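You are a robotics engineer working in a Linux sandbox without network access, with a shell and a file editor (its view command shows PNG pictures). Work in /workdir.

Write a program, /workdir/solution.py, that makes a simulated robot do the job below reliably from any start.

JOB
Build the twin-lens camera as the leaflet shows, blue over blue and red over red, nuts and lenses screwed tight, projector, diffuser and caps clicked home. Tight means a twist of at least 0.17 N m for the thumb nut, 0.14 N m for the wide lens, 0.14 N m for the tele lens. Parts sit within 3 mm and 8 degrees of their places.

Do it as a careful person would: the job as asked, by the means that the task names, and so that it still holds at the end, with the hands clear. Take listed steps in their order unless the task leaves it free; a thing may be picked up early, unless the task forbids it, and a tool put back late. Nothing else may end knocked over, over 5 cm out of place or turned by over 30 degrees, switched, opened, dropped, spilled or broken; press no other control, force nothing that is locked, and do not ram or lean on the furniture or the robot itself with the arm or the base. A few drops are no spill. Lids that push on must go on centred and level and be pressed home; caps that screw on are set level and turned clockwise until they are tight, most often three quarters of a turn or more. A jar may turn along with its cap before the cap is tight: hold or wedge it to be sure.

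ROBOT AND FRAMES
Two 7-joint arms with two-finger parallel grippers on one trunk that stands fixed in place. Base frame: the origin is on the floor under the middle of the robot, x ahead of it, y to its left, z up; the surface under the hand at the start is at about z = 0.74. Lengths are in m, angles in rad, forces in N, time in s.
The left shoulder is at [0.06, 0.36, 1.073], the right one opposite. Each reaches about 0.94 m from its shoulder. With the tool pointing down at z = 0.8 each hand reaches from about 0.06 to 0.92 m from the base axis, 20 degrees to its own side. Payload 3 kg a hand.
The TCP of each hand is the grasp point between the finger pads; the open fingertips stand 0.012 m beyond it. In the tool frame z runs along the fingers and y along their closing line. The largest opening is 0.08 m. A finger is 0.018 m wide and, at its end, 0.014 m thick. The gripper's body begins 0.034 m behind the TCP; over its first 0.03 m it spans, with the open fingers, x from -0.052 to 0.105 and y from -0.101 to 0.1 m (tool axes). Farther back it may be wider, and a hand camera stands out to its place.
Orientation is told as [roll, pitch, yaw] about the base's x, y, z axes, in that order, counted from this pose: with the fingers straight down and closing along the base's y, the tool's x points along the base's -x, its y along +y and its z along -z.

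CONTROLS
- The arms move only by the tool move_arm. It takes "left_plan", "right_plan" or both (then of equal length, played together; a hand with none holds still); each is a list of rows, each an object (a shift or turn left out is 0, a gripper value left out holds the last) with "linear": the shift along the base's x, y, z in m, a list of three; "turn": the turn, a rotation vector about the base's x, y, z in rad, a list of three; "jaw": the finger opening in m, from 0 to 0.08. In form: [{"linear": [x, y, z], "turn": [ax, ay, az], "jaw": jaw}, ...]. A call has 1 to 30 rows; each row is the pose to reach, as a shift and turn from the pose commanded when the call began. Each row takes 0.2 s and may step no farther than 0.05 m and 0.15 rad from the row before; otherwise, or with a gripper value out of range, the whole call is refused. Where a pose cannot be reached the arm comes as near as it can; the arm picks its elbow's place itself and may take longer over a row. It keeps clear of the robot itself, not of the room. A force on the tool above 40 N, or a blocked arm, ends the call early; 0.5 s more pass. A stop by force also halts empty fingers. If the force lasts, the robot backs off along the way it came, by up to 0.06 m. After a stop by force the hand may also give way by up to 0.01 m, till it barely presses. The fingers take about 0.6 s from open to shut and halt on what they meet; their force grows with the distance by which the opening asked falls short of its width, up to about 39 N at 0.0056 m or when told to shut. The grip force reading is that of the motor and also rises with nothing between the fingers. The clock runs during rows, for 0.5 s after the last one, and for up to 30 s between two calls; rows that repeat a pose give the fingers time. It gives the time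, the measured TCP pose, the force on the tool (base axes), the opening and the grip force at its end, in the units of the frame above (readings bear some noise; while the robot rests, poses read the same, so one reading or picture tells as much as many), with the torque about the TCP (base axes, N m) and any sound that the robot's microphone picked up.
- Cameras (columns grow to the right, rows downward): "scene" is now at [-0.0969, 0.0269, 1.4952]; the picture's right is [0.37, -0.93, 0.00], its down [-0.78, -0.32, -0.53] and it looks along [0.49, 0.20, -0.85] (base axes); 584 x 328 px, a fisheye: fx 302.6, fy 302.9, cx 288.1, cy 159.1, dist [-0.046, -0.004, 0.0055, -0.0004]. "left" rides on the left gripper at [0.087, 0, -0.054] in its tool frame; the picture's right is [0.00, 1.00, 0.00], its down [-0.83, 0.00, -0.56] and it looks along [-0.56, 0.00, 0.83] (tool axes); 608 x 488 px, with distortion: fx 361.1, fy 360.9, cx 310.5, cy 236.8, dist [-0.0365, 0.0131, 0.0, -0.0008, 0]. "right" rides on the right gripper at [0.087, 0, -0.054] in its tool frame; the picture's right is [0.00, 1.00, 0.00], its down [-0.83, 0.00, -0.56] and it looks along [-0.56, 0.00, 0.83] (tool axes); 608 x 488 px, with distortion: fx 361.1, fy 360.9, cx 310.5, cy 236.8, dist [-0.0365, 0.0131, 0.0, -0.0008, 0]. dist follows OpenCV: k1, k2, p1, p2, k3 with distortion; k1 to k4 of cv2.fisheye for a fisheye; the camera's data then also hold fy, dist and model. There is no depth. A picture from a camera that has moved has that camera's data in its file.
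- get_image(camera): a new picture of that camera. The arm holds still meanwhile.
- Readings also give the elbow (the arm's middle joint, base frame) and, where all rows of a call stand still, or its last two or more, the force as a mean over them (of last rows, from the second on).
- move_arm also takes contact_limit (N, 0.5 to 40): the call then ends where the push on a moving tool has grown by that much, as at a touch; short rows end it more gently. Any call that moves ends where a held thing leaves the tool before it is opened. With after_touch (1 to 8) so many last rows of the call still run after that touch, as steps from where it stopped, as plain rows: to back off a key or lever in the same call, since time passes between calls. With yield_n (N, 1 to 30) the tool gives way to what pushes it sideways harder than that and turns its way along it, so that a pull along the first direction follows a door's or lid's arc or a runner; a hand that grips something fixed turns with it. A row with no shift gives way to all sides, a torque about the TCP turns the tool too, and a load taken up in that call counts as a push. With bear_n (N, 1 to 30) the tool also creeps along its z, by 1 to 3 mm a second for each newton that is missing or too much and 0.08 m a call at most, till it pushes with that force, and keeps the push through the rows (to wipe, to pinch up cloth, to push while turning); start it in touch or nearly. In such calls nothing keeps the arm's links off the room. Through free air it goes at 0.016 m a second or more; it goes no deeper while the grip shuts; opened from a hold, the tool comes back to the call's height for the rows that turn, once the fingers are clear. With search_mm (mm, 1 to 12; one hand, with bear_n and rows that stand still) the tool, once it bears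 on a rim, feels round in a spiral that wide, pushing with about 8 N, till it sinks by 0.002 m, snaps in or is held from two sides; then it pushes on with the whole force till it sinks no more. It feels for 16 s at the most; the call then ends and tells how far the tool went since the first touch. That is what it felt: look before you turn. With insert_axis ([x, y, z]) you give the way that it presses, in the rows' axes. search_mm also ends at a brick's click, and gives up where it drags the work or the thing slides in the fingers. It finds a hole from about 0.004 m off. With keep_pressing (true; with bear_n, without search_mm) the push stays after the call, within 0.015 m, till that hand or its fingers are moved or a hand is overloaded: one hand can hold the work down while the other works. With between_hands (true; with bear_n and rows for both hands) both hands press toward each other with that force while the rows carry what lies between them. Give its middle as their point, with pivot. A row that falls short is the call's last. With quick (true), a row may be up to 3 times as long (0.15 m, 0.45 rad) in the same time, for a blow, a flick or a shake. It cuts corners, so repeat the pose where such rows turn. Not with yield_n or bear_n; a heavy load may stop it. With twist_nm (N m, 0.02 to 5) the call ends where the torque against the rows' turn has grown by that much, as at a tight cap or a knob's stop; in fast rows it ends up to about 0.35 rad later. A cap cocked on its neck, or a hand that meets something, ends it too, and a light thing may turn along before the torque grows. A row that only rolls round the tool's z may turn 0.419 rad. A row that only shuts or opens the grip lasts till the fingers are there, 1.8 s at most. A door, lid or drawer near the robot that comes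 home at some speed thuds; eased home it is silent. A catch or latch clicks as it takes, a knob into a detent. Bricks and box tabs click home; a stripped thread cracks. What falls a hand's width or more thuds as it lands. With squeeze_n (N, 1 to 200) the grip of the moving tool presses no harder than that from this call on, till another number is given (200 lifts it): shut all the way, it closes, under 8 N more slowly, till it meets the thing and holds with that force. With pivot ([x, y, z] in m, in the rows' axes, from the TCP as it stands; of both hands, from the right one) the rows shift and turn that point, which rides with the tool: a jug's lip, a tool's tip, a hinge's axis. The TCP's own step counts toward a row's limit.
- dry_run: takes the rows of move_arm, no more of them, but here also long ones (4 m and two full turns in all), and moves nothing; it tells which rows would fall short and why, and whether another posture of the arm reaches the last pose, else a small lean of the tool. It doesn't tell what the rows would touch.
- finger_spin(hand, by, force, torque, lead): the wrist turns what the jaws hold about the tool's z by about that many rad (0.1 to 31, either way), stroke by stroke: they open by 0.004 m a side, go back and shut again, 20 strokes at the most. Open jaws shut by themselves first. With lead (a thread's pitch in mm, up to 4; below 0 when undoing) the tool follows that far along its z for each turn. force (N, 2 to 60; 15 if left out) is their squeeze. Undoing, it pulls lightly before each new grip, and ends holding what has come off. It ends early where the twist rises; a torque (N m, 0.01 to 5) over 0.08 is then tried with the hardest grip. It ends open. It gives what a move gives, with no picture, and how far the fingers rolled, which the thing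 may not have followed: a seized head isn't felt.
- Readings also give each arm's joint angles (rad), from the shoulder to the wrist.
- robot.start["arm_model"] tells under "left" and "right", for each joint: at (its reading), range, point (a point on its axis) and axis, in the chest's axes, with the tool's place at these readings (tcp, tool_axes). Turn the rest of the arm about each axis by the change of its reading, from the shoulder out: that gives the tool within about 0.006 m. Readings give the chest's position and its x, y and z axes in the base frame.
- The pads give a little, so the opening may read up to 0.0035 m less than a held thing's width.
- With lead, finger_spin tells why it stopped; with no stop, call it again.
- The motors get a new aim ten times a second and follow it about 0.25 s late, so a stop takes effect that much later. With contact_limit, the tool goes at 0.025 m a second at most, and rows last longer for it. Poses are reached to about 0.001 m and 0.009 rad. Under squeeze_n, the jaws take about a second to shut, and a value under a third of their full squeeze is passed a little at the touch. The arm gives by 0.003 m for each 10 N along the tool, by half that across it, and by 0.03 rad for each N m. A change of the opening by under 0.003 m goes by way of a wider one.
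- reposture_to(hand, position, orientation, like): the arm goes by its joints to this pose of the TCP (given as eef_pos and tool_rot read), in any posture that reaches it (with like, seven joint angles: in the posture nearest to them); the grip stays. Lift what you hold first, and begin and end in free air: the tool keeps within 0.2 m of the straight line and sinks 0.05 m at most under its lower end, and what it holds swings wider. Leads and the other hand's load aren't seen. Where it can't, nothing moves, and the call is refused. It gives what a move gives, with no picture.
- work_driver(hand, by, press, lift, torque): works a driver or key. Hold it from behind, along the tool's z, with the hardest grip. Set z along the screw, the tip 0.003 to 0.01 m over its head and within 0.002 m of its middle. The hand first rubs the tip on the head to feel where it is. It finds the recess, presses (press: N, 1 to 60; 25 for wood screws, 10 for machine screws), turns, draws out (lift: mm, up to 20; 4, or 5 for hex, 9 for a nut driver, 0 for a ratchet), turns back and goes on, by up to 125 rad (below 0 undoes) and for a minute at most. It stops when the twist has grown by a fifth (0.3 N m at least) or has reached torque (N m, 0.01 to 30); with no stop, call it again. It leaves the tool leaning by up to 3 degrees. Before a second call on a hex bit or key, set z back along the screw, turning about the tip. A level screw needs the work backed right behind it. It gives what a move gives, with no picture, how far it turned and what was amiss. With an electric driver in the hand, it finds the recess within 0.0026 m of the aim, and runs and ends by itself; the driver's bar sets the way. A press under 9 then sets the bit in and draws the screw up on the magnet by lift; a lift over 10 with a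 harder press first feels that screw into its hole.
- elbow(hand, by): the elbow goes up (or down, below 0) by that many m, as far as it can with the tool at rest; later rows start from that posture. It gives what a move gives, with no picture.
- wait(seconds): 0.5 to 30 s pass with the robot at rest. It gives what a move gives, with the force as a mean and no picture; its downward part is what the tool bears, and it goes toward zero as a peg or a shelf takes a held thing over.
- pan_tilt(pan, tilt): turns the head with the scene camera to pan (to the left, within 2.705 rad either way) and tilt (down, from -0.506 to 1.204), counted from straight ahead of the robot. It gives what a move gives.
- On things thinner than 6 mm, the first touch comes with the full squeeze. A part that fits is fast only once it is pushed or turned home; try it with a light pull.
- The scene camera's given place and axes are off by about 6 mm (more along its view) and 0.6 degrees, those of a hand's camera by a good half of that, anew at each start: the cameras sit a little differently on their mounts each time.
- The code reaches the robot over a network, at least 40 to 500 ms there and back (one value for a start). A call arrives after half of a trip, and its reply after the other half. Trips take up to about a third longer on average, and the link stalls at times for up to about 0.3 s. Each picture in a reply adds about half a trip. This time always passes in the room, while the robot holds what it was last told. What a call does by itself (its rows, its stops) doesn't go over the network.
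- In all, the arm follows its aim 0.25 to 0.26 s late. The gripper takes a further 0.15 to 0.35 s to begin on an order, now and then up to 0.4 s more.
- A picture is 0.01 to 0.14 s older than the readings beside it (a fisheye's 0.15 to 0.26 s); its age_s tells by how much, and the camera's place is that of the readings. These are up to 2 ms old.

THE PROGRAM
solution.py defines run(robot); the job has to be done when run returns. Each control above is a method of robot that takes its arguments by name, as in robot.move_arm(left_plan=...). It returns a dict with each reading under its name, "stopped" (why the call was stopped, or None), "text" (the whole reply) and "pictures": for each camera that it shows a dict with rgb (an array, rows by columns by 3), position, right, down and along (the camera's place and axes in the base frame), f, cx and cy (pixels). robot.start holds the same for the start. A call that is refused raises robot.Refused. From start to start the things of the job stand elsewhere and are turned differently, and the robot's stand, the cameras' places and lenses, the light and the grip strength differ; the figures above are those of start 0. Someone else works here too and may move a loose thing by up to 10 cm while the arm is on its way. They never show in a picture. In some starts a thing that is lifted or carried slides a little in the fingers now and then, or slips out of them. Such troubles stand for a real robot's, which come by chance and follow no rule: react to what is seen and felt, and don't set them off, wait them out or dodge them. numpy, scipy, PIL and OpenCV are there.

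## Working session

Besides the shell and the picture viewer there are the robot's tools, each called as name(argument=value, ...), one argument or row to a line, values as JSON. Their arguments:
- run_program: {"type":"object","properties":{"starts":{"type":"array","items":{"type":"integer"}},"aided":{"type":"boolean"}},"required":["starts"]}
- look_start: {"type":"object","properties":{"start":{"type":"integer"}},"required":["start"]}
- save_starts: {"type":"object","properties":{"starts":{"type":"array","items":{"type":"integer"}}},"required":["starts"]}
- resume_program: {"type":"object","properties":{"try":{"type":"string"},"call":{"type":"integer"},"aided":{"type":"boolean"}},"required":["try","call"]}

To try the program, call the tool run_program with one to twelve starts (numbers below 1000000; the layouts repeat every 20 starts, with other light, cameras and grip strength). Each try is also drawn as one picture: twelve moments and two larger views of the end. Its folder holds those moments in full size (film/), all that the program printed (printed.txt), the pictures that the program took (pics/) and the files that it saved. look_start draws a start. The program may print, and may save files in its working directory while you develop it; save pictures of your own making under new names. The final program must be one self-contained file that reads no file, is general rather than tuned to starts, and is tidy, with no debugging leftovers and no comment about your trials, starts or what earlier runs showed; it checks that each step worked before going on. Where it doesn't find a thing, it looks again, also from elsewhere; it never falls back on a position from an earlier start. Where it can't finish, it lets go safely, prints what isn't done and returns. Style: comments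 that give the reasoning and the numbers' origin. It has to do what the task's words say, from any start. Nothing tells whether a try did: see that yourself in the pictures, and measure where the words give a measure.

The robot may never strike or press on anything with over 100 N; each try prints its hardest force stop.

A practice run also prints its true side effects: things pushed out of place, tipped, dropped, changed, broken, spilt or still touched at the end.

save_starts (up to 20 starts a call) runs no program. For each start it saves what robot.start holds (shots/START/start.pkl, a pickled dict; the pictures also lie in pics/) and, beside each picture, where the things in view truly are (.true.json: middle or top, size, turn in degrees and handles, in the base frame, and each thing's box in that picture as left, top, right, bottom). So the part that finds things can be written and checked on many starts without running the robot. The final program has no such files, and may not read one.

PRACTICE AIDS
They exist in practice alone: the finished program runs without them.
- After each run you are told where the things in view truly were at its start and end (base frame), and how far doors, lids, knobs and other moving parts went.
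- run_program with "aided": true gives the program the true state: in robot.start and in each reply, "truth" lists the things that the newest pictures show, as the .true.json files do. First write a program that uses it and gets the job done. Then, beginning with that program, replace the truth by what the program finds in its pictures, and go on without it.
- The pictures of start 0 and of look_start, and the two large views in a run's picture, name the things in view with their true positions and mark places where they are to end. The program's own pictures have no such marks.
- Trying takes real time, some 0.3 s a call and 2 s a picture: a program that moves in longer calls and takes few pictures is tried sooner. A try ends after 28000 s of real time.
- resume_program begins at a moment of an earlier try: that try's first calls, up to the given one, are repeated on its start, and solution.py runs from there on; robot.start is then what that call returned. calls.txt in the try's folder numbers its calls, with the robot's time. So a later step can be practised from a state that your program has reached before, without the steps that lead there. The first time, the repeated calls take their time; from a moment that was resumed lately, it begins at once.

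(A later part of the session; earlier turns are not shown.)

View /workdir/runs/019_start118/film.png

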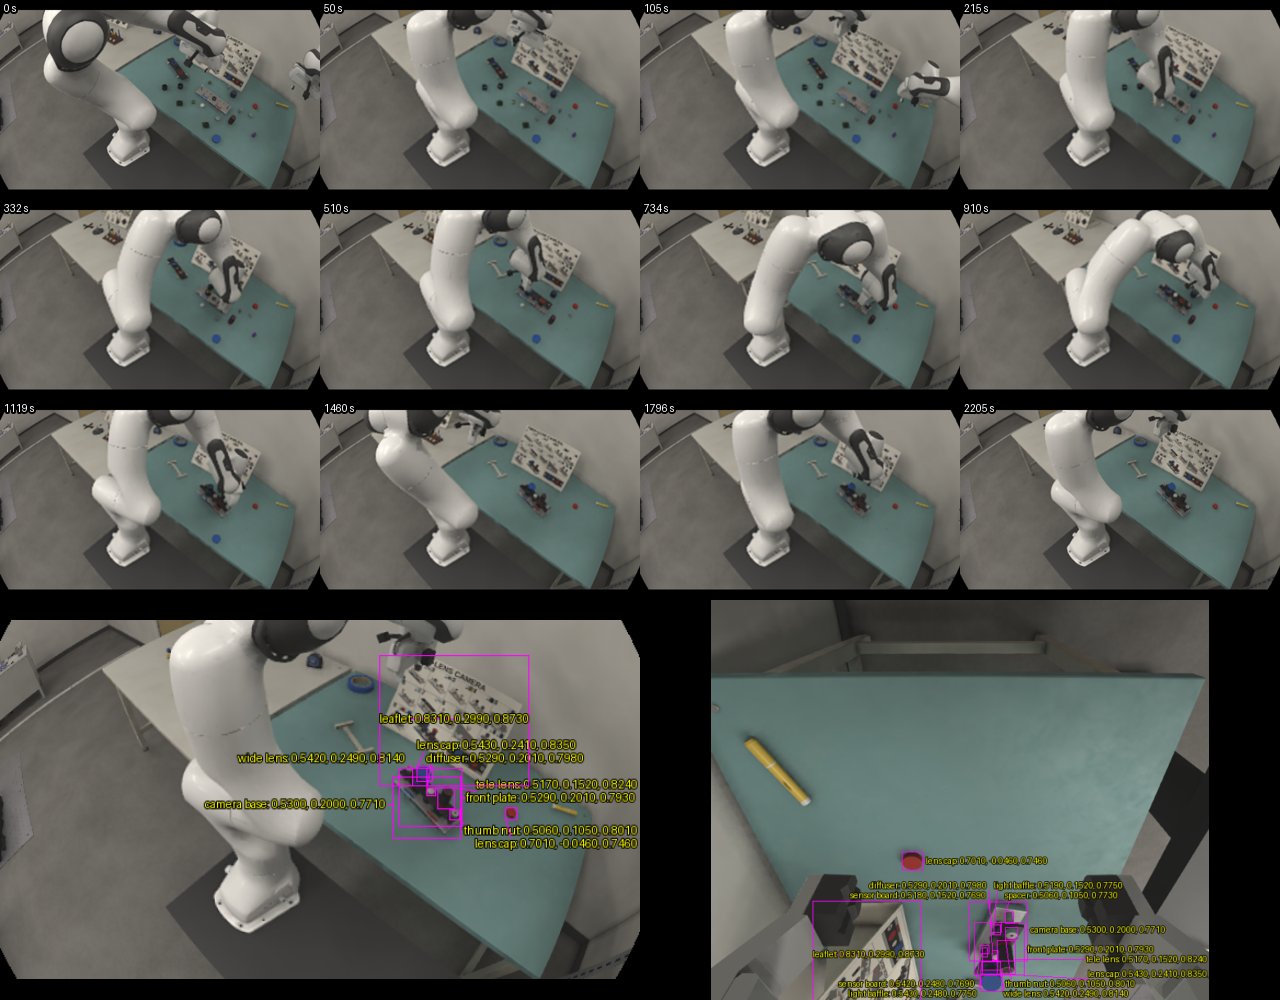

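```bash
cd /workdir && grep -v -e unwind -e stock -e 'seek blue' -e ' wrong' runs/019_start118/printed.txt | cut -c1-200 | tail -n +151 | grep -v 'stroke.*True'; echo; echo =========103;  grep -v -e unwind -e stock -e 'seek blue' -e ' wrong' -e '  host' -e '  work' -e '  pick' -e '  aim' runs/019_start103/printed.txt | cut -c1-170 | grep -v 'stroke.*True'
```

```text
[588 707s]   confirm nut [-0.3  0.7  0. ] 0.0 0.97 0.98 T[-0.1 -0.4 -0.4] T[-0.5  0.3 -0.4]
[588 707s] == nut 98
[592 713s]   pick nut [0.2 0.  0. ] 0.97 T[-0.2  0.4 -0.4]
[595 715s]   pick nut [-0.  -0.2  0. ] 0.99 T[-0.1  0.6 -0.4]
[603 722s]   held [-0.4  0.2 17.6] 0.0231 0.96 T[-0.6  0.8 -0.4]
[608 732s]   grip [ 0.8 -0.  -0.5] [-0.   0.2  0. ] 0.91 0.96 T[ 0.2 -0.8  0. ] T[ 0.5 -0.1 -0.5]
[608 732s]   work [-0.3 -0.2  0. ] -0.002 0.84 0.96 T[-0.4  0.3 -0.5]yaw0
[608 732s]   host [-0.3 -0.2  0. ] 0.0026 0.81
[612 736s]   aim T[-0.2 -0.6  0.5] T[-0.2  0.5 -0.5]yaw-0
[613 738s]   touch 2.9  T[0.2 0.2 0. ]
[614 748s]   STOP stopped in row 2 (left hand): it sank and bears again, or is held from two sides; the commanded pose is now the measured one [528.5 104.1 815.9  -0.5   0.1  67.8]
[614 748s]   search -1.8  T[0.2 0.5 1.7]
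[669 840s]   stroke 38.2 False 0.07 [ 0.4 -0.4 -5.7]
[687 856s]   tighten 0.003 [0.04, 0.17, 0.13, 0.1, 0.13, 0.15, 0.21, 0.28, 0.21, 0.28, 0.27, 0.32] 
[691 859s]   work [-1.2 -1.4  0. ] -0.0262 0.7 0.0 T[ 0.1  0.9 -0.5]yaw0
[694 866s]   work [-0.8 -1.4  0. ] -0.0281 0.93 0.92 T[-0.3  0.9 -0.5]yaw1
[694 866s]   confirm nut [0.  0.6 0. ] 0.0 0.83 1.0 T[ 0.1  0.8 -0.4] T[ 0.1  1.4 -0.4]
[694 866s] == diffuser 0
[697 871s]   pick diffuser [-1.4  0.6  0. ] 1.0 T[ 1.1 -0.3  0.5]
[700 873s]   pick diffuser [-0.   0.2  0. ] 1.0 T[ 1.1 -0.5  0.5]
[712 884s]   held [ 0.7  0.1 21. ] 0.0219 0.98 T[ 1.3 -0.3  0.5]
[718 890s]   grip [-0.3  0.   0.2] [ 0.  -0.4  0. ] 0.96 0.92 T[ 1.1 -2.   1. ] T[ 1.  -1.8  1.2]
[718 890s]   work [-0.1  1.1  0. ] 0.0033 0.79 0.98 T[-0.3 -0.2 -0.5]yaw0
[718 890s]   host [-0.1  0.   0. ] 0.0022 0.8
[722 895s]   aim T[ 0.5 -1.6  0.2] T[-0.3 -0.2 -0.5]yaw0
[723 896s]   touch 3.1  T[ 0.5 -1.5  0.4]
[724 898s]   STOP stopped in row 2 (left hand): it sank and bears again, or is held from two sides; the commanded pose is now the measured one [536.2 202.3 809.9   0.   -0.2 -63.4]
[724 898s]   search -0.5 heard: snap T[ 1.1 -1.9  1. ]
[728 901s]   work [-0.1 -0.2  0. ] -0.0005 0.81 0.98 T[-0.2 -0.  -0.5]yaw0
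[728 901s]   confirm diffuser [-0.4  1.   0. ] 0.0 1.0 0.98 T[ 1.1 -1.9  0.5] T[ 0.6 -1.   0.5]
[728 901s] == wide -50
[731 906s]   pick wide [-0.7  1.3  0. ] 0.95 T[-0.5 -0.4 -0.5]
[734 908s]   pick wide [0. 0. 0.] 0.93 T[-0.5 -0.4 -0.5]
[745 918s]   held [-0.8  0.2 37.3] 0.0388 0.9 T[-0.7 -0.  -0.5]
[747 922s]   STOP stopped in row 8 (left hand): the held thing left the tool; the commanded pose is now the measured one [630.9 153.5 867.9   0.   -0.2  -3.3]
wide: the wide left the fingers
[752 932s]   pick wide [ 8.9 -9.2  0. ] 0.23 T[ 20.3 -24.3  -0.5]
[755 938s] seek wide [(0.93, array([660.6, 119.4, 740.4]))]
[758 943s]   pick wide [0.1 0.3 0. ] 0.95 T[ 0.3  0.3 -0.5]
[761 945s]   pick wide [0.  0.1 0. ] 0.95 T[ 0.3  0.2 -0.5]
[769 953s]   held [-1.1  0.  38.2] 0.0388 0.9 T[-0.4  0.5 -0.5]
[776 963s]   grip [-0.2  0.   0.1] [-0.  -0.2  0. ] 0.72 0.89 T[ 0.2 -0.2 -0.5] T[ 0.2 -0.3 -0.5]
[776 963s]   work [0.2 0.5 0. ] 0.0009 0.75 0.9 T[-0.4 -0.5 -0.5]yaw0
[776 963s]   host [0.2 0.7 0. ] -0.0018 0.78
[780 968s]   aim T[ 0.5  0.1 -0.4] T[-0.4 -0.5 -0.5]yaw0
[781 969s]   touch -1.2  T[-0.4 -0.2 -0.6]
[801 1014s]   stroke 24.9 False -0.03 [ 0.5 -0.8 -3.2]
[816 1031s]   tighten 0.01 [0.17, 0.15, 0.16, 0.26, 0.21, 0.38, 0.41, 0.28] 
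[820 1035s]   work [-6.7 -2.9  0. ] -0.0915 0.37 0.87 T[ 0.3  2.4 -0.3]yaw-2
[823 1042s]   work [-7.1 -2.2  0. ] -0.1295 0.91 0.94 T[ 0.7  1.7 -0.3]yaw-0
[823 1042s]   confirm wide [0. 0. 0.] 0.0 0.94 0.9 T[-0.   0.4 -0.5] T[-0.   0.4 -0.5]
[823 1042s] == tele 50
[826 1048s]   pick tele [-0.2  0.3  0. ] 0.92 T[ 0.1  0.8 -0.5]
[829 1050s]   pick tele [-0.1  0.   0. ] 0.93 T[ 0.2  0.8 -0.5]
[841 1061s]   held [-0.6  0.4 58.7] 0.0304 0.94 T[ 0.5 -0.  -0.5]
[847 1071s]   grip [-0.5  0.   0.5] [-0.   0.1 -0. ] 0.72 0.91 T[-0.1 -0.5 -0.5] T[-0.3 -1.  -0. ]
[847 1071s]   work [-0.4  0.2  0. ] 0.0025 0.72 0.89 T[ 1.1  1.6 -0. ]yaw-0
[847 1071s]   host [0. 0. 0.] 0.0 0
[851 1076s]   aim T[-0.1 -0.8 -0.9] T[ 1.1  1.6 -0. ]yaw-0
[852 1077s]   touch -1.0  T[ 0.3 -0.7 -0.8]
[881 1129s]   stroke 25.0 False 0.06 [-0.9  0.8 -3.8]
[900 1147s]   tighten 0.01 [0.16, 0.18, 0.13, 0.17, 0.24, 0.2, 0.35, 0.55, 0.65] 
[904 1151s]   work [0.8 0.3 0. ] -0.029 0.89 0.83 T[-0.7  0.3  0.9]yaw0
[904 1151s]   confirm tele [-0.7 -2.1  0. ] 0.0 0.87 0.94 T[-0.6 -0.4 -0.5] T[-1.3 -2.5 -0.5]
[907 1159s]   work [ 1.1 -1.5  0. ] -0.0011 0.89 0.83 T[-1.8  1.8  3.6]yaw0
[907 1159s]   confirm tele [-3.2 -4.3  0. ] 0.0 0.87 0.87 T[-0.   0.4 -0.5] T[-3.2 -3.9 -0.5]
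[910 1165s]   work [-0.1  6.9  0. ] 0.0012 0.58 0.0 T[-1.7 -5.1 10.2]yaw0
[910 1165s] == blue cap -50
[913 1172s]   pick blue cap [0.7 0.7 0. ] 1.0 T[ 0.3 -0.8 -0.2]
[916 1174s]   pick blue cap [-0.   0.1  0. ] 1.0 T[ 0.3 -0.9 -0.2]
[924 1182s]   held [-0.   0.1 14.9] 0.0453 1.0 T[ 0.4 -0.8 -0.2]
[930 1189s]   grip [ 0.1 -0.  -0.1] [-0.  -0.2 -0. ] 0.95 0.99 T[-0.2 -0.6 -0.5] T[-0.2 -0.7 -0.6]
[930 1189s]   work [0. 0. 0.] 0.0 0 0.0 T[-1.8  1.8 10.2]yaw0
[933 1193s]   work [0. 0. 0.] 0.0 0 0.55 T[-1.8  1.8 10.2]yaw0
[933 1193s]   work [0. 0. 0.] 0.0 0 0.55 T[-1.8  1.8 10.2]yaw0
[936 1204s]   work [7.9 9.  0. ] 0.0216 0.82 0.0 T[-9.6 -7.2 10.2]yaw-1
[936 1204s]   work [8.3 8.9 0. ] 0.0226 0.91 0.0 T[-10.1  -7.1  10.2]yaw-1
[940 1220s]   work [-8.8 -0.9  0. ] 0.0329 0.56 0.0 T[ 7.   2.7 10.2]yaw-2
[940 1220s]   work [0. 0. 0.] 0.0 0 0.48 T[-1.8  1.8 10.2]yaw0
[944 1235s]   work [0. 0. 0.] 0.0 0 0.0 T[-1.8  1.8 10.2]yaw0
[944 1235s]   work [0. 0. 0.] 0.0 0 0.0 T[-1.8  1.8 10.2]yaw0
[947 1238s]   work [0. 0. 0.] 0.0 0 0.0 T[-1.8  1.8 10.2]yaw0
[947 1238s]   work [0. 0. 0.] 0.0 0 0.0 T[-1.8  1.8 10.2]yaw0
[950 1241s]   work [0. 0. 0.] 0.0 0 0.0 T[-1.8  1.8 10.2]yaw0
[950 1241s]   work [0. 0. 0.] 0.0 0 0.0 T[-1.8  1.8 10.2]yaw0
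[953 1244s]   work [0. 0. 0.] 0.0 0 0.0 T[-1.8  1.8 10.2]yaw0
[953 1244s]   work [0. 0. 0.] 0.0 0 0.0 T[-1.8  1.8 10.2]yaw0
[957 1253s]   work [0. 0. 0.] 0.0 0 0.38 T[-1.8  1.8 10.2]yaw0
[957 1253s]   work [0. 0. 0.] 0.0 0 0.38 T[-1.8  1.8 10.2]yaw0
[960 1260s]   work [0. 0. 0.] 0.0 0 0.59 T[-1.8  1.8 10.2]yaw0
[960 1260s]   work [0. 0. 0.] 0.0 0 0.59 T[-1.8  1.8 10.2]yaw0
[964 1273s]   work [12.9  5.2  0. ] -0.0013 0.44 0.0 T[-14.6  -3.4  10.2]yaw0
[964 1273s]   work [12.3  4.9  0. ] -0.0676 0.46 0.0 T[-14.1  -3.1  10.2]yaw4
[967 1283s]   work [5.8 4.5 0. ] -0.0 0.66 0.57 T[-7.6 -2.8 10.2]yaw0
[967 1283s]   work [5.8 4.5 0. ] -0.0 0.66 0.57 T[-7.6 -2.8 10.2]yaw0
[970 1293s]   work [0. 0. 0.] 0.0 0 0.54 T[-1.8  1.8 10.2]yaw0
[970 1293s]   work [0. 0. 0.] 0.0 0 0.54 T[-1.8  1.8 10.2]yaw0
[973 1301s]   work [0. 0. 0.] 0.0 0 0.0 T[-1.8  1.8 10.2]yaw0
[973 1301s]   work [0. 0. 0.] 0.0 0 0.0 T[-1.8  1.8 10.2]yaw0
[976 1309s]   work [0. 0. 0.] 0.0 0 0.0 T[-1.8  1.8 10.2]yaw0
[976 1309s]   work [ 3.1 -8.2  0. ] 0.0228 0.38 0.0 T[-4.9 10.  10.2]yaw-1
[979 1319s]   work [-5.5 -5.1  0. ] -0.001 0.83 0.0 T[ 3.7  6.9 10.2]yaw0
[979 1319s]   work [-5.5 -5.1  0. ] -0.001 0.83 0.0 T[ 3.7  6.9 10.2]yaw0
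[982 1329s]   work [0. 0. 0.] 0.0 0 0.35 T[-1.8  1.8 10.2]yaw0
[982 1329s]   work [0. 0. 0.] 0.0 0 0.35 T[-1.8  1.8 10.2]yaw0
[985 1338s]   work [0. 0. 0.] 0.0 0 0.71 T[-1.8  1.8 10.2]yaw0
[985 1338s]   work [0. 0. 0.] 0.0 0 0.71 T[-1.8  1.8 10.2]yaw0
[988 1345s]   work [0. 0. 0.] 0.0 0 0.0 T[-1.8  1.8 10.2]yaw0
[988 1345s]   work [0. 0. 0.] 0.0 0 0.0 T[-1.8  1.8 10.2]yaw0
[992 1352s]   work [0. 0. 0.] 0.0 0 0.51 T[-1.8  1.8 10.2]yaw0
[992 1352s]   work [0. 0. 0.] 0.0 0 0.51 T[-1.8  1.8 10.2]yaw0
[995 1359s]   work [0. 0. 0.] 0.0 0 0.21 T[-1.8  1.8 10.2]yaw0
[995 1359s]   work [0. 0. 0.] 0.0 0 0.21 T[-1.8  1.8 10.2]yaw0
[998 1364s]   work [0. 0. 0.] 0.0 0 0.75 T[-1.8  1.8 10.2]yaw0
[998 1364s]   work [0. 0. 0.] 0.0 0 0.75 T[-1.8  1.8 10.2]yaw0
[1001 1369s]   work [0. 0. 0.] 0.0 0 0.0 T[-1.8  1.8 10.2]yaw0
[1001 1369s]   work [0. 0. 0.] 0.0 0 0.0 T[-1.8  1.8 10.2]yaw0
[1004 1378s]   work [0. 0. 0.] 0.0 0 0.0 T[-1.8  1.8 10.2]yaw0
[1004 1378s]   work [0. 0. 0.] 0.0 0 0.0 T[-1.8  1.8 10.2]yaw0
[1007 1386s]   work [0. 0. 0.] 0.0 0 0.0 T[-1.8  1.8 10.2]yaw0
[1007 1386s]   work [0. 0. 0.] 0.0 0 0.0 T[-1.8  1.8 10.2]yaw0
[1012 1403s]   work [5.8 2.8 0. ] -0.0018 0.32 0.0 T[-7.6 -1.  10.2]yaw0
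[1012 1403s]   work [11.5  0.3  0. ] -0.0175 0.48 0.0 T[-13.3   1.4  10.2]yaw1
[1015 1413s]   work [ 1.2 -1.9  0. ] -0.0038 0.26 0.65 T[-3.   3.7 10.2]yaw0
[1015 1413s]   work [ 1.2 -1.9  0. ] -0.0038 0.26 0.65 T[-3.   3.7 10.2]yaw0
[1018 1424s]   work [0. 0. 0.] 0.0 0 0.47 T[-1.8  1.8 10.2]yaw0
[1018 1424s]   work [0. 0. 0.] 0.0 0 0.47 T[-1.8  1.8 10.2]yaw0
[1021 1432s]   work [0. 0. 0.] 0.0 0 0.49 T[-1.8  1.8 10.2]yaw0
[1021 1432s]   work [0. 0. 0.] 0.0 0 0.49 T[-1.8  1.8 10.2]yaw0
[1024 1442s]   work [0. 0. 0.] 0.0 0 0.61 T[-1.8  1.8 10.2]yaw0
[1024 1442s]   work [0. 0. 0.] 0.0 0 0.61 T[-1.8  1.8 10.2]yaw0
[1027 1450s]   work [-5.9 -8.   0. ] 0.0229 0.54 0.0 T[ 4.2  9.8 10.2]yaw-1
[1027 1450s]   work [  1.1 -14.1   0. ] -0.0533 0.71 0.0 T[-2.9 15.8 10.2]yaw3
[1031 1463s]   work [ 2.  -6.9  0. ] 0.0139 0.62 0.0 T[-3.8  8.6 10.2]yaw-1
[1031 1463s]   work [ 2.  -6.9  0. ] 0.0139 0.62 0.0 T[-3.8  8.6 10.2]yaw-1
[1035 1476s]   work [0. 0. 0.] 0.0 0 0.55 T[-1.8  1.8 10.2]yaw0
[1035 1476s]   work [0. 0. 0.] 0.0 0 0.55 T[-1.8  1.8 10.2]yaw0
[1038 1482s]   work [0. 0. 0.] 0.0 0 0.65 T[-1.8  1.8 10.2]yaw0
[1038 1482s]   work [0. 0. 0.] 0.0 0 0.65 T[-1.8  1.8 10.2]yaw0
blue cap: the base was not found again
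[1039 1489s]   set down left blue cap [ 0.7  0.7  0.8  0.  -0.  -0.3]
[1046 1500s]   pick blue cap [0. 0. 0.] 0.0 T[-163.4 -432.2   88.8]tilt26
blue cap: no blue cap was found
blue cap: no blue cap was found
blue cap: no blue cap was found
blue cap: no blue cap was found
blue cap: no blue cap was found
Stopped: no blue cap was found. Not done: blue cap, red cap.
[1613 2205s] real time 2665 cpu 270

=========103
[72 115s] calibrate left base [  1.9 -41.7 -92.1  -1.3   5.1   2.5] [594.9  89.  740.2] 0.7886302294197031
[99 158s] calibrate right base [ -0.9 -38.2 -91.3  -1.1  -2.4   0.8] [594.9  89.  739.4] 0.8132075471698114
 [774.  338.8 739.4]]
[99 158s] == board -50
[115 200s]   held [ 0.2 -0.3 15.6] 0.0257 0.97 T[-0.5  1.2  0.6]yaw-0
[121 208s]   grip [ 0.8 -0.  -0.8] [-0.   0.1 -0.1] 0.74 0.93 T[-0.6  1.5  0.9]yaw0 T[-0.3  0.7  0.1]yaw0
[126 216s]   touch -0.1  T[-0.6  0.7  0.7]yaw1
[130 220s]   confirm board [0.  0.1 0. ] 0.0012 0.77 0.94 T[-0.4  0.3  0.6]yaw1 T[-0.4  0.4  0.6]yaw1
[130 220s] == board 50
[148 242s]   held [ 0.  -0.2 15.6] 0.0255 0.97 T[-0.6  1.3  0.6]yaw1
[154 250s]   grip [ 0.6 -0.  -0.5] [-0.   0.4 -0.2] 0.79 0.92 T[-0.   1.1  0.2]yaw1 T[ 0.2  0.6 -0.3]yaw0
[159 258s]   touch 2.5  T[0.1 1.2 0.1]yaw-0
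[160 271s]   search -0.7  T[-0.6  0.9  1.3]yaw-0
[164 276s]   confirm board [-0.2  0.1  0. ] 0.0243 0.75 0.94 T[0.1 0.9 0.6]yaw-0 T[-0.1  1.   0.6]yaw1
[164 276s] == filter -50
[179 294s]   held [-0.8  0.  20.7] 0.019 0.97 T[-1.3  0.7  0.6]
[185 302s]   grip [ 1.7 -0.  -1.6] [0.  0.2 0. ] 0.76 0.97 T[-0.4  1.3  0.1] T[ 0.2 -0.2 -1.5]
[189 309s]   touch 0.0  T[-0.8  1.6  0.9]
[193 313s]   confirm filter [-0.1  0.3  0. ] 0.0 0.75 0.97 T[-0.7  1.1  0.9] T[-0.8  1.4  0.9]
[193 313s] == filter 50
[210 333s]   held [-0.9 -0.1 20.5] 0.0187 0.97 T[-0.3  0.8  0.6]
[216 341s]   grip [ 1.2 -0.  -1. ] [ 0. -0.  0.] 0.78 0.98 T[-0.   1.   0.2] T[ 0.3 -0.2 -0.8]
[219 346s]   touch 3.5  T[-0.5  1.2  0.4]
[220 351s]   STOP stopped in row 2 (left hand): it sank and bears again, or is held from two sides; the commanded pose is now the measured one [589.8  39.6 791.1   0.2  -
[220 351s]   search 0.5  T[-0.1  0.4  0.4]tilt1
[224 355s]   confirm filter [-0.8  0.4  0. ] 0.0 0.65 0.99 T[-0.4  1.1  0.9] T[-1.1  1.6  0.9]
[224 355s] == baffle -50
[239 375s]   held [ 0.2 -0.1 24. ] 0.0326 1.0 T[0.2 1.  1.1]
[244 382s]   grip [ 0.9 -0.  -1. ] [0. 0. 0.] 0.95 1.0 T[-0.4  0.8  0.7] T[-0.1 -0.1 -0.3]
[247 388s]   touch 11.1  T[0.2 0.6 1. ]
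[248 395s]   STOP stopped in row 2 (left hand): it sank and bears again, or is held from two sides; the commanded pose is now the measured one [584.2 135.8 787.2   0.6  -
[248 395s]   search -0.2  T[-0.4  1.1  0.3]tilt1
[252 400s]   confirm baffle [-1.  -0.9  0. ] 0.0 0.6 0.96 T[-0.2  0.4  0.1] T[-1.2 -0.4  0.1]
[252 400s] == baffle 50
[264 415s]   held [-0.1  0.3 23.2] 0.0325 1.0 T[-1.   0.5  1.1]
[270 424s]   grip [ 0.4  0.  -0.6] [ 0.  -0.4 -0. ] 0.74 1.0 T[-0.8  0.7  1. ] T[-0.6  0.3  0.4]
[275 433s]   touch -0.3  T[-0.8  1.2  0.4]
[279 437s]   confirm baffle [0.2 0.4 0. ] 0.0 0.59 0.97 T[0.2 0.7 0.1] T[0.4 1.1 0.1]
[279 437s] == projector 0
[295 460s]   held [-0.   0.2 25. ] 0.0209 0.89 T[-0.3 -1.1  1.1]
[296 462s]   set down right projector [ 0.4 -0.1  0.8  0.   0.   2. ]
[318 497s]   held [-0.9  0.  24.9] 0.0208 0.96 T[0.7 1.7 0.1]
[324 507s]   grip [ 2.   0.  -1.2] [-0.   0.1 -0. ] 0.72 0.97 T[-0.6  1.8  0.3] T[ 0.1  0.  -0.9]
[326 511s]   touch 1.9  T[-0.9  1.5  0.9]
[327 513s]   STOP stopped in row 2 (left hand): it sank and bears again, or is held from two sides; the commanded pose is now the measured one [587.3  87.7 783.5   0.3   
[327 513s]   search -0.1 heard: snap T[-0.8  1.1  0.9]
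[331 518s]   confirm projector [ 0.3 -0.2  0. ] 0.0 0.68 1.0 T[-0.2  0.2  0.8] T[0.1 0.1 0.8]
[331 518s] == spacer -98
[348 538s]   held [-0.5 -0.  27.6] 0.0153 0.89 T[-1.2  0.4  0.6]
[353 546s]   grip [ 0.8  0.  -0.3] [-0.   0.6 -0. ] 0.84 0.85 T[-1.   1.5  0.7] T[-0.7  0.9  0.4]
[359 558s]   touch -0.0  T[-0.5  1.4  0.6]
[363 562s]   confirm spacer [0.4 0.7 0. ] 0.0 0.5 0.97 T[0.  0.7 0.6] T[0.5 1.4 0.6]
[363 562s] == spacer 98
[375 583s]   held [ 0.2  0.3 27. ] 0.015 0.93 T[-0.4 -0.4  0.6]
[376 585s]   set down right spacer [ 0.7  0.   0.8 -0.   0.   2.2]
[388 608s] seek spacer [(0.95, array([705.3, -47.5, 739.4])), (0.76, array([662.4, -95.7, 739.4]))]
[406 632s]   held [-0.8  0.1 26.5] 0.0152 0.9 T[-0.   2.1  0.6]
[411 638s]   grip [ 0.8 -0.  -0.3] [-0.   0.5 -0. ] 0.8 0.86 T[-0.7  1.5  1. ] T[-0.4  0.9  0.7]
[415 644s]   grip [ 0.7  0.  -0.3] [0.  0.5 0. ] 0.82 0.84 T[-0.4  1.3  1.1] T[-0.1  0.8  0.8]
[420 650s]   touch 43.4  T[-0.9  1.   0.2]
[421 661s]   STOP stopped in row 2 (left hand): it sank and bears again, or is held from two sides; the commanded pose is now the measured one [591.3 -10.9 783.5   0.3   
[421 661s]   search -0.4  T[-1.6  1.4  1. ]
[425 665s]   confirm spacer [-0.1 -0.2  0. ] 0.0 0.66 0.99 T[-0.9  0.2  0.6] T[-1.   0.1  0.6]
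[425 665s] == plate 0
[432 676s] seek plate [(0.95, array([655.7, 334.8, 753.4])), (0.77, array([657.5, 332.7, 739.4]))]
[447 695s]   held [0.5 0.1 8.7] 0.048 0.82 T[-0.3  1.2  0.6]yaw0
[456 707s]   grip [1.  0.  4.6] [-0.  -0.7  0. ] 0.74 0.97 T[-0.   0.6 -5.3]tilt1yaw0 T[ 0.  -0.5 -0.7]tilt1yaw0
[456 707s]   grip changed
[461 714s]   touch 13.9  T[-0.3 -0.4 -0.3]tilt1yaw-0
[462 720s]   STOP stopped in row 2 (left hand): it sank and bears again, or is held from two sides; the commanded pose is now the measured one [585.7  87.3 801.5   0.5   
[462 720s]   search 0.8  T[ 0.3  0.1 -0.2]yaw-0
[469 729s]   confirm plate [-0.9  0.5  0. ] -0.0002 0.86 0.99 T[0.5 0.2 0.6]yaw1 T[-0.4  0.7  0.6]yaw0
[469 729s] == nut -98
[484 749s]   held [-1.2  0.  18.6] 0.0231 0.99 T[-0.4  2.5  0.6]
[492 763s]   grip [ 1.9  0.  -1.2] [0.  0.3 0. ] 0.96 0.98 T[-0.3 -2.   0.3] T[ 0.2 -0.2 -1. ]
[497 770s]   touch 3.2  T[-0.3 -1.9  0.7]
[498 777s]   STOP stopped in row 2 (left hand): it sank and bears again, or is held from two sides; the commanded pose is now the measured one [582.2 185.  816.8   0.7   
[498 777s]   search -0.9  T[ 0.7 -0.2  1.8]
[545 877s]   stroke 38.2 False 0.02 [-0.4 -0.5 -6.3]
[581 917s]   tighten -0.007 [0.1, 0.11, 0.12, 0.03, 0.1, 0.03, 0.09, 0.13, 0.17, 0.17, 0.15, 0.29, 0.3, 0.21, 0.25, 0.28, 0.26, 0.17, 0.15, 0.18, 0.15, 0.01, 0.02, 0.08, 
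[585 921s]   confirm nut [-0.7  0.6  0. ] 0.0 0.93 0.99 T[-1.2  0.1  0.6] T[-1.9  0.7  0.6]
[585 921s] == nut 98
[597 940s]   held [-0.3  0.1 18.6] 0.0229 0.98 T[-0.7 -0.2  0.6]
[598 942s]   set down right nut [ 0.4 -0.1  0.8  0.   0.   2. ]
[619 976s]   held [-0.8 -0.  17.7] 0.0234 0.93 T[0.  1.7 0.6]
[625 987s]   grip [ 1.7  0.  -1.1] [-0.   0.3 -0. ] 0.94 1.0 T[-1.6 -1.2  0.6] T[-0.8  0.2 -0.5]
[629 993s]   touch 2.5  T[-0.4 -2.   0.4]tilt1
[630 998s]   STOP stopped in row 2 (left hand): it sank and bears again, or is held from two sides; the commanded pose is now the measured one [589.8 -11.6 816.2   0.    
[630 998s]   search -0.6  T[-0.1 -0.   1.5]
[675 1095s]   stroke 38.3 False -0.02 [ 0.  -0.1 -5.6]
[701 1124s]   tighten 0.003 [-0.05, 0.09, 0.13, 0.2, 0.25, 0.16, 0.19, 0.17, 0.09, 0.15, 0.07, 0.04, 0.04, 0.28, 0.27, 0.28] 
[705 1130s]   confirm nut [0.3 0.3 0. ] 0.0 0.97 1.0 T[-0.4 -0.4  0.6] T[-0.1 -0.1  0.6]
[705 1130s] == diffuser 0
[721 1152s]   held [-0.9  0.2 21. ] 0.0219 0.97 T[-0.4 -0.1  1.5]tilt2
[727 1162s]   grip [ 0.2 -0.  -0.3] [-0.  -1.7 -0. ] 0.88 0.89 T[-0.5 -0.1  1.8]tilt2 T[-0.3 -0.5  1.5]tilt2
[732 1169s]   touch -0.6 heard: snap T[-0.5 -0.4  2.1]tilt1
[736 1174s]   confirm diffuser [-0.3  1.   0. ] 0.0 1.0 0.98 T[-0.3 -0.7  1.5] T[-0.6  0.3  1.5]
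[736 1174s] == wide -50
[755 1200s]   held [-0.3  0.1 38.8] 0.0394 0.93 T[-0.6 -0.2  0.4]
[756 1202s]   set down right wide [ 0.6 -0.1  0.8  0.   0.   1.2]
[775 1233s]   held [-0.7  0.1 37.6] 0.039 0.97 T[0.8 1.  0.4]
[783 1248s]   grip [ 0.3 -0.  -0.4] [ 0.  -0.3 -0. ] 0.82 0.94 T[-0.4 -1.   0.3] T[-0.3 -0.6 -0.1]
[787 1254s]   touch -1.0  T[-0.5 -1.   0.1]
[813 1312s]   stroke 25.0 False 0.07 [-0.2  0.  -2.5]
[831 1334s]   tighten -0.003 [0.11, 0.12, 0.16, 0.21, 0.19, 0.24, 0.2, 0.35, 0.37, 0.48] 
[838 1346s]   confirm wide [-0.4 -0.2  0. ] 0.0 0.95 0.93 T[0.3 0.9 0.4] T[-0.1  0.7  0.4]
[838 1346s] == tele 50
[851 1366s]   held [-1.  -0.1 58.3] 0.0305 0.98 T[0.4 1.1 0.5]tilt1
[859 1381s]   grip [ 0.4 -0.  -0.2] [-0.   0.2 -0. ] 0.69 0.93 T[-0.7 -2.2  0.3]tilt1 T[-0.6 -1.9  0.1]tilt1
[861 1385s]   touch -1.1  T[-0.9 -1.3  0.3]
[884 1438s]   stroke 25.2 False -0.02 [-0.9 -0.3 -3. ]
[897 1455s]   tighten -0.01 [0.23, 0.25, 0.38] 
[901 1460s]   confirm tele [0.9 3.2 0. ] 0.0 0.91 0.96 T[-0.1 -1.2  0.5] T[0.8 2.  0.5]
[904 1468s]   confirm tele [-0.3  5.5  0. ] 0.0 0.55 0.79 T[0.1 1.8 0.5] T[-0.3  7.3  0.5]
[907 1476s] == blue cap -50
[922 1498s]   held [-0.4  0.  14.5] 0.0451 1.0 T[0.2 1.3 0.7]
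[928 1507s]   grip [ 0.7 -0.  -0.7] [-0.  -0.2  0. ] 1.0 1.0 T[-0.9  0.5  0.7] T[-0.6 -0.2 -0. ]
[948 1571s]   grip [0. 0. 0.] [0. 0. 0.] 0 0.1 T[ 91.9  43.7 -97.1] T[ 91.9  43.7 -97.1]
blue cap: the blue cap is not well between the fingers
[949 1574s]   set down left blue cap [ 0.7  0.1  0.8 -0.   0.  -0.3]
[976 1615s]   held [-0.4  0.3 13.7] 0.0456 1.0 T[-1.   0.2  0.7]
[981 1621s]   grip [ 1.2 -0.  -1. ] [ 0.   0.6 -0. ] 1.0 1.0 T[-0.9  0.4  1.1] T[ 0.1 -0.3  0.2]
blue cap: the base was not found again
[1091 1952s]   set down left blue cap [ 0.7  0.6  0.8 -0.  -0.  -0.5]
blue cap: no blue cap was found
blue cap: no blue cap was found
blue cap: no blue cap was found
blue cap: no blue cap was found
Stopped: no blue cap was found. Not done: blue cap, red cap.
[1544 2651s] real time 3017 cpu 284
```

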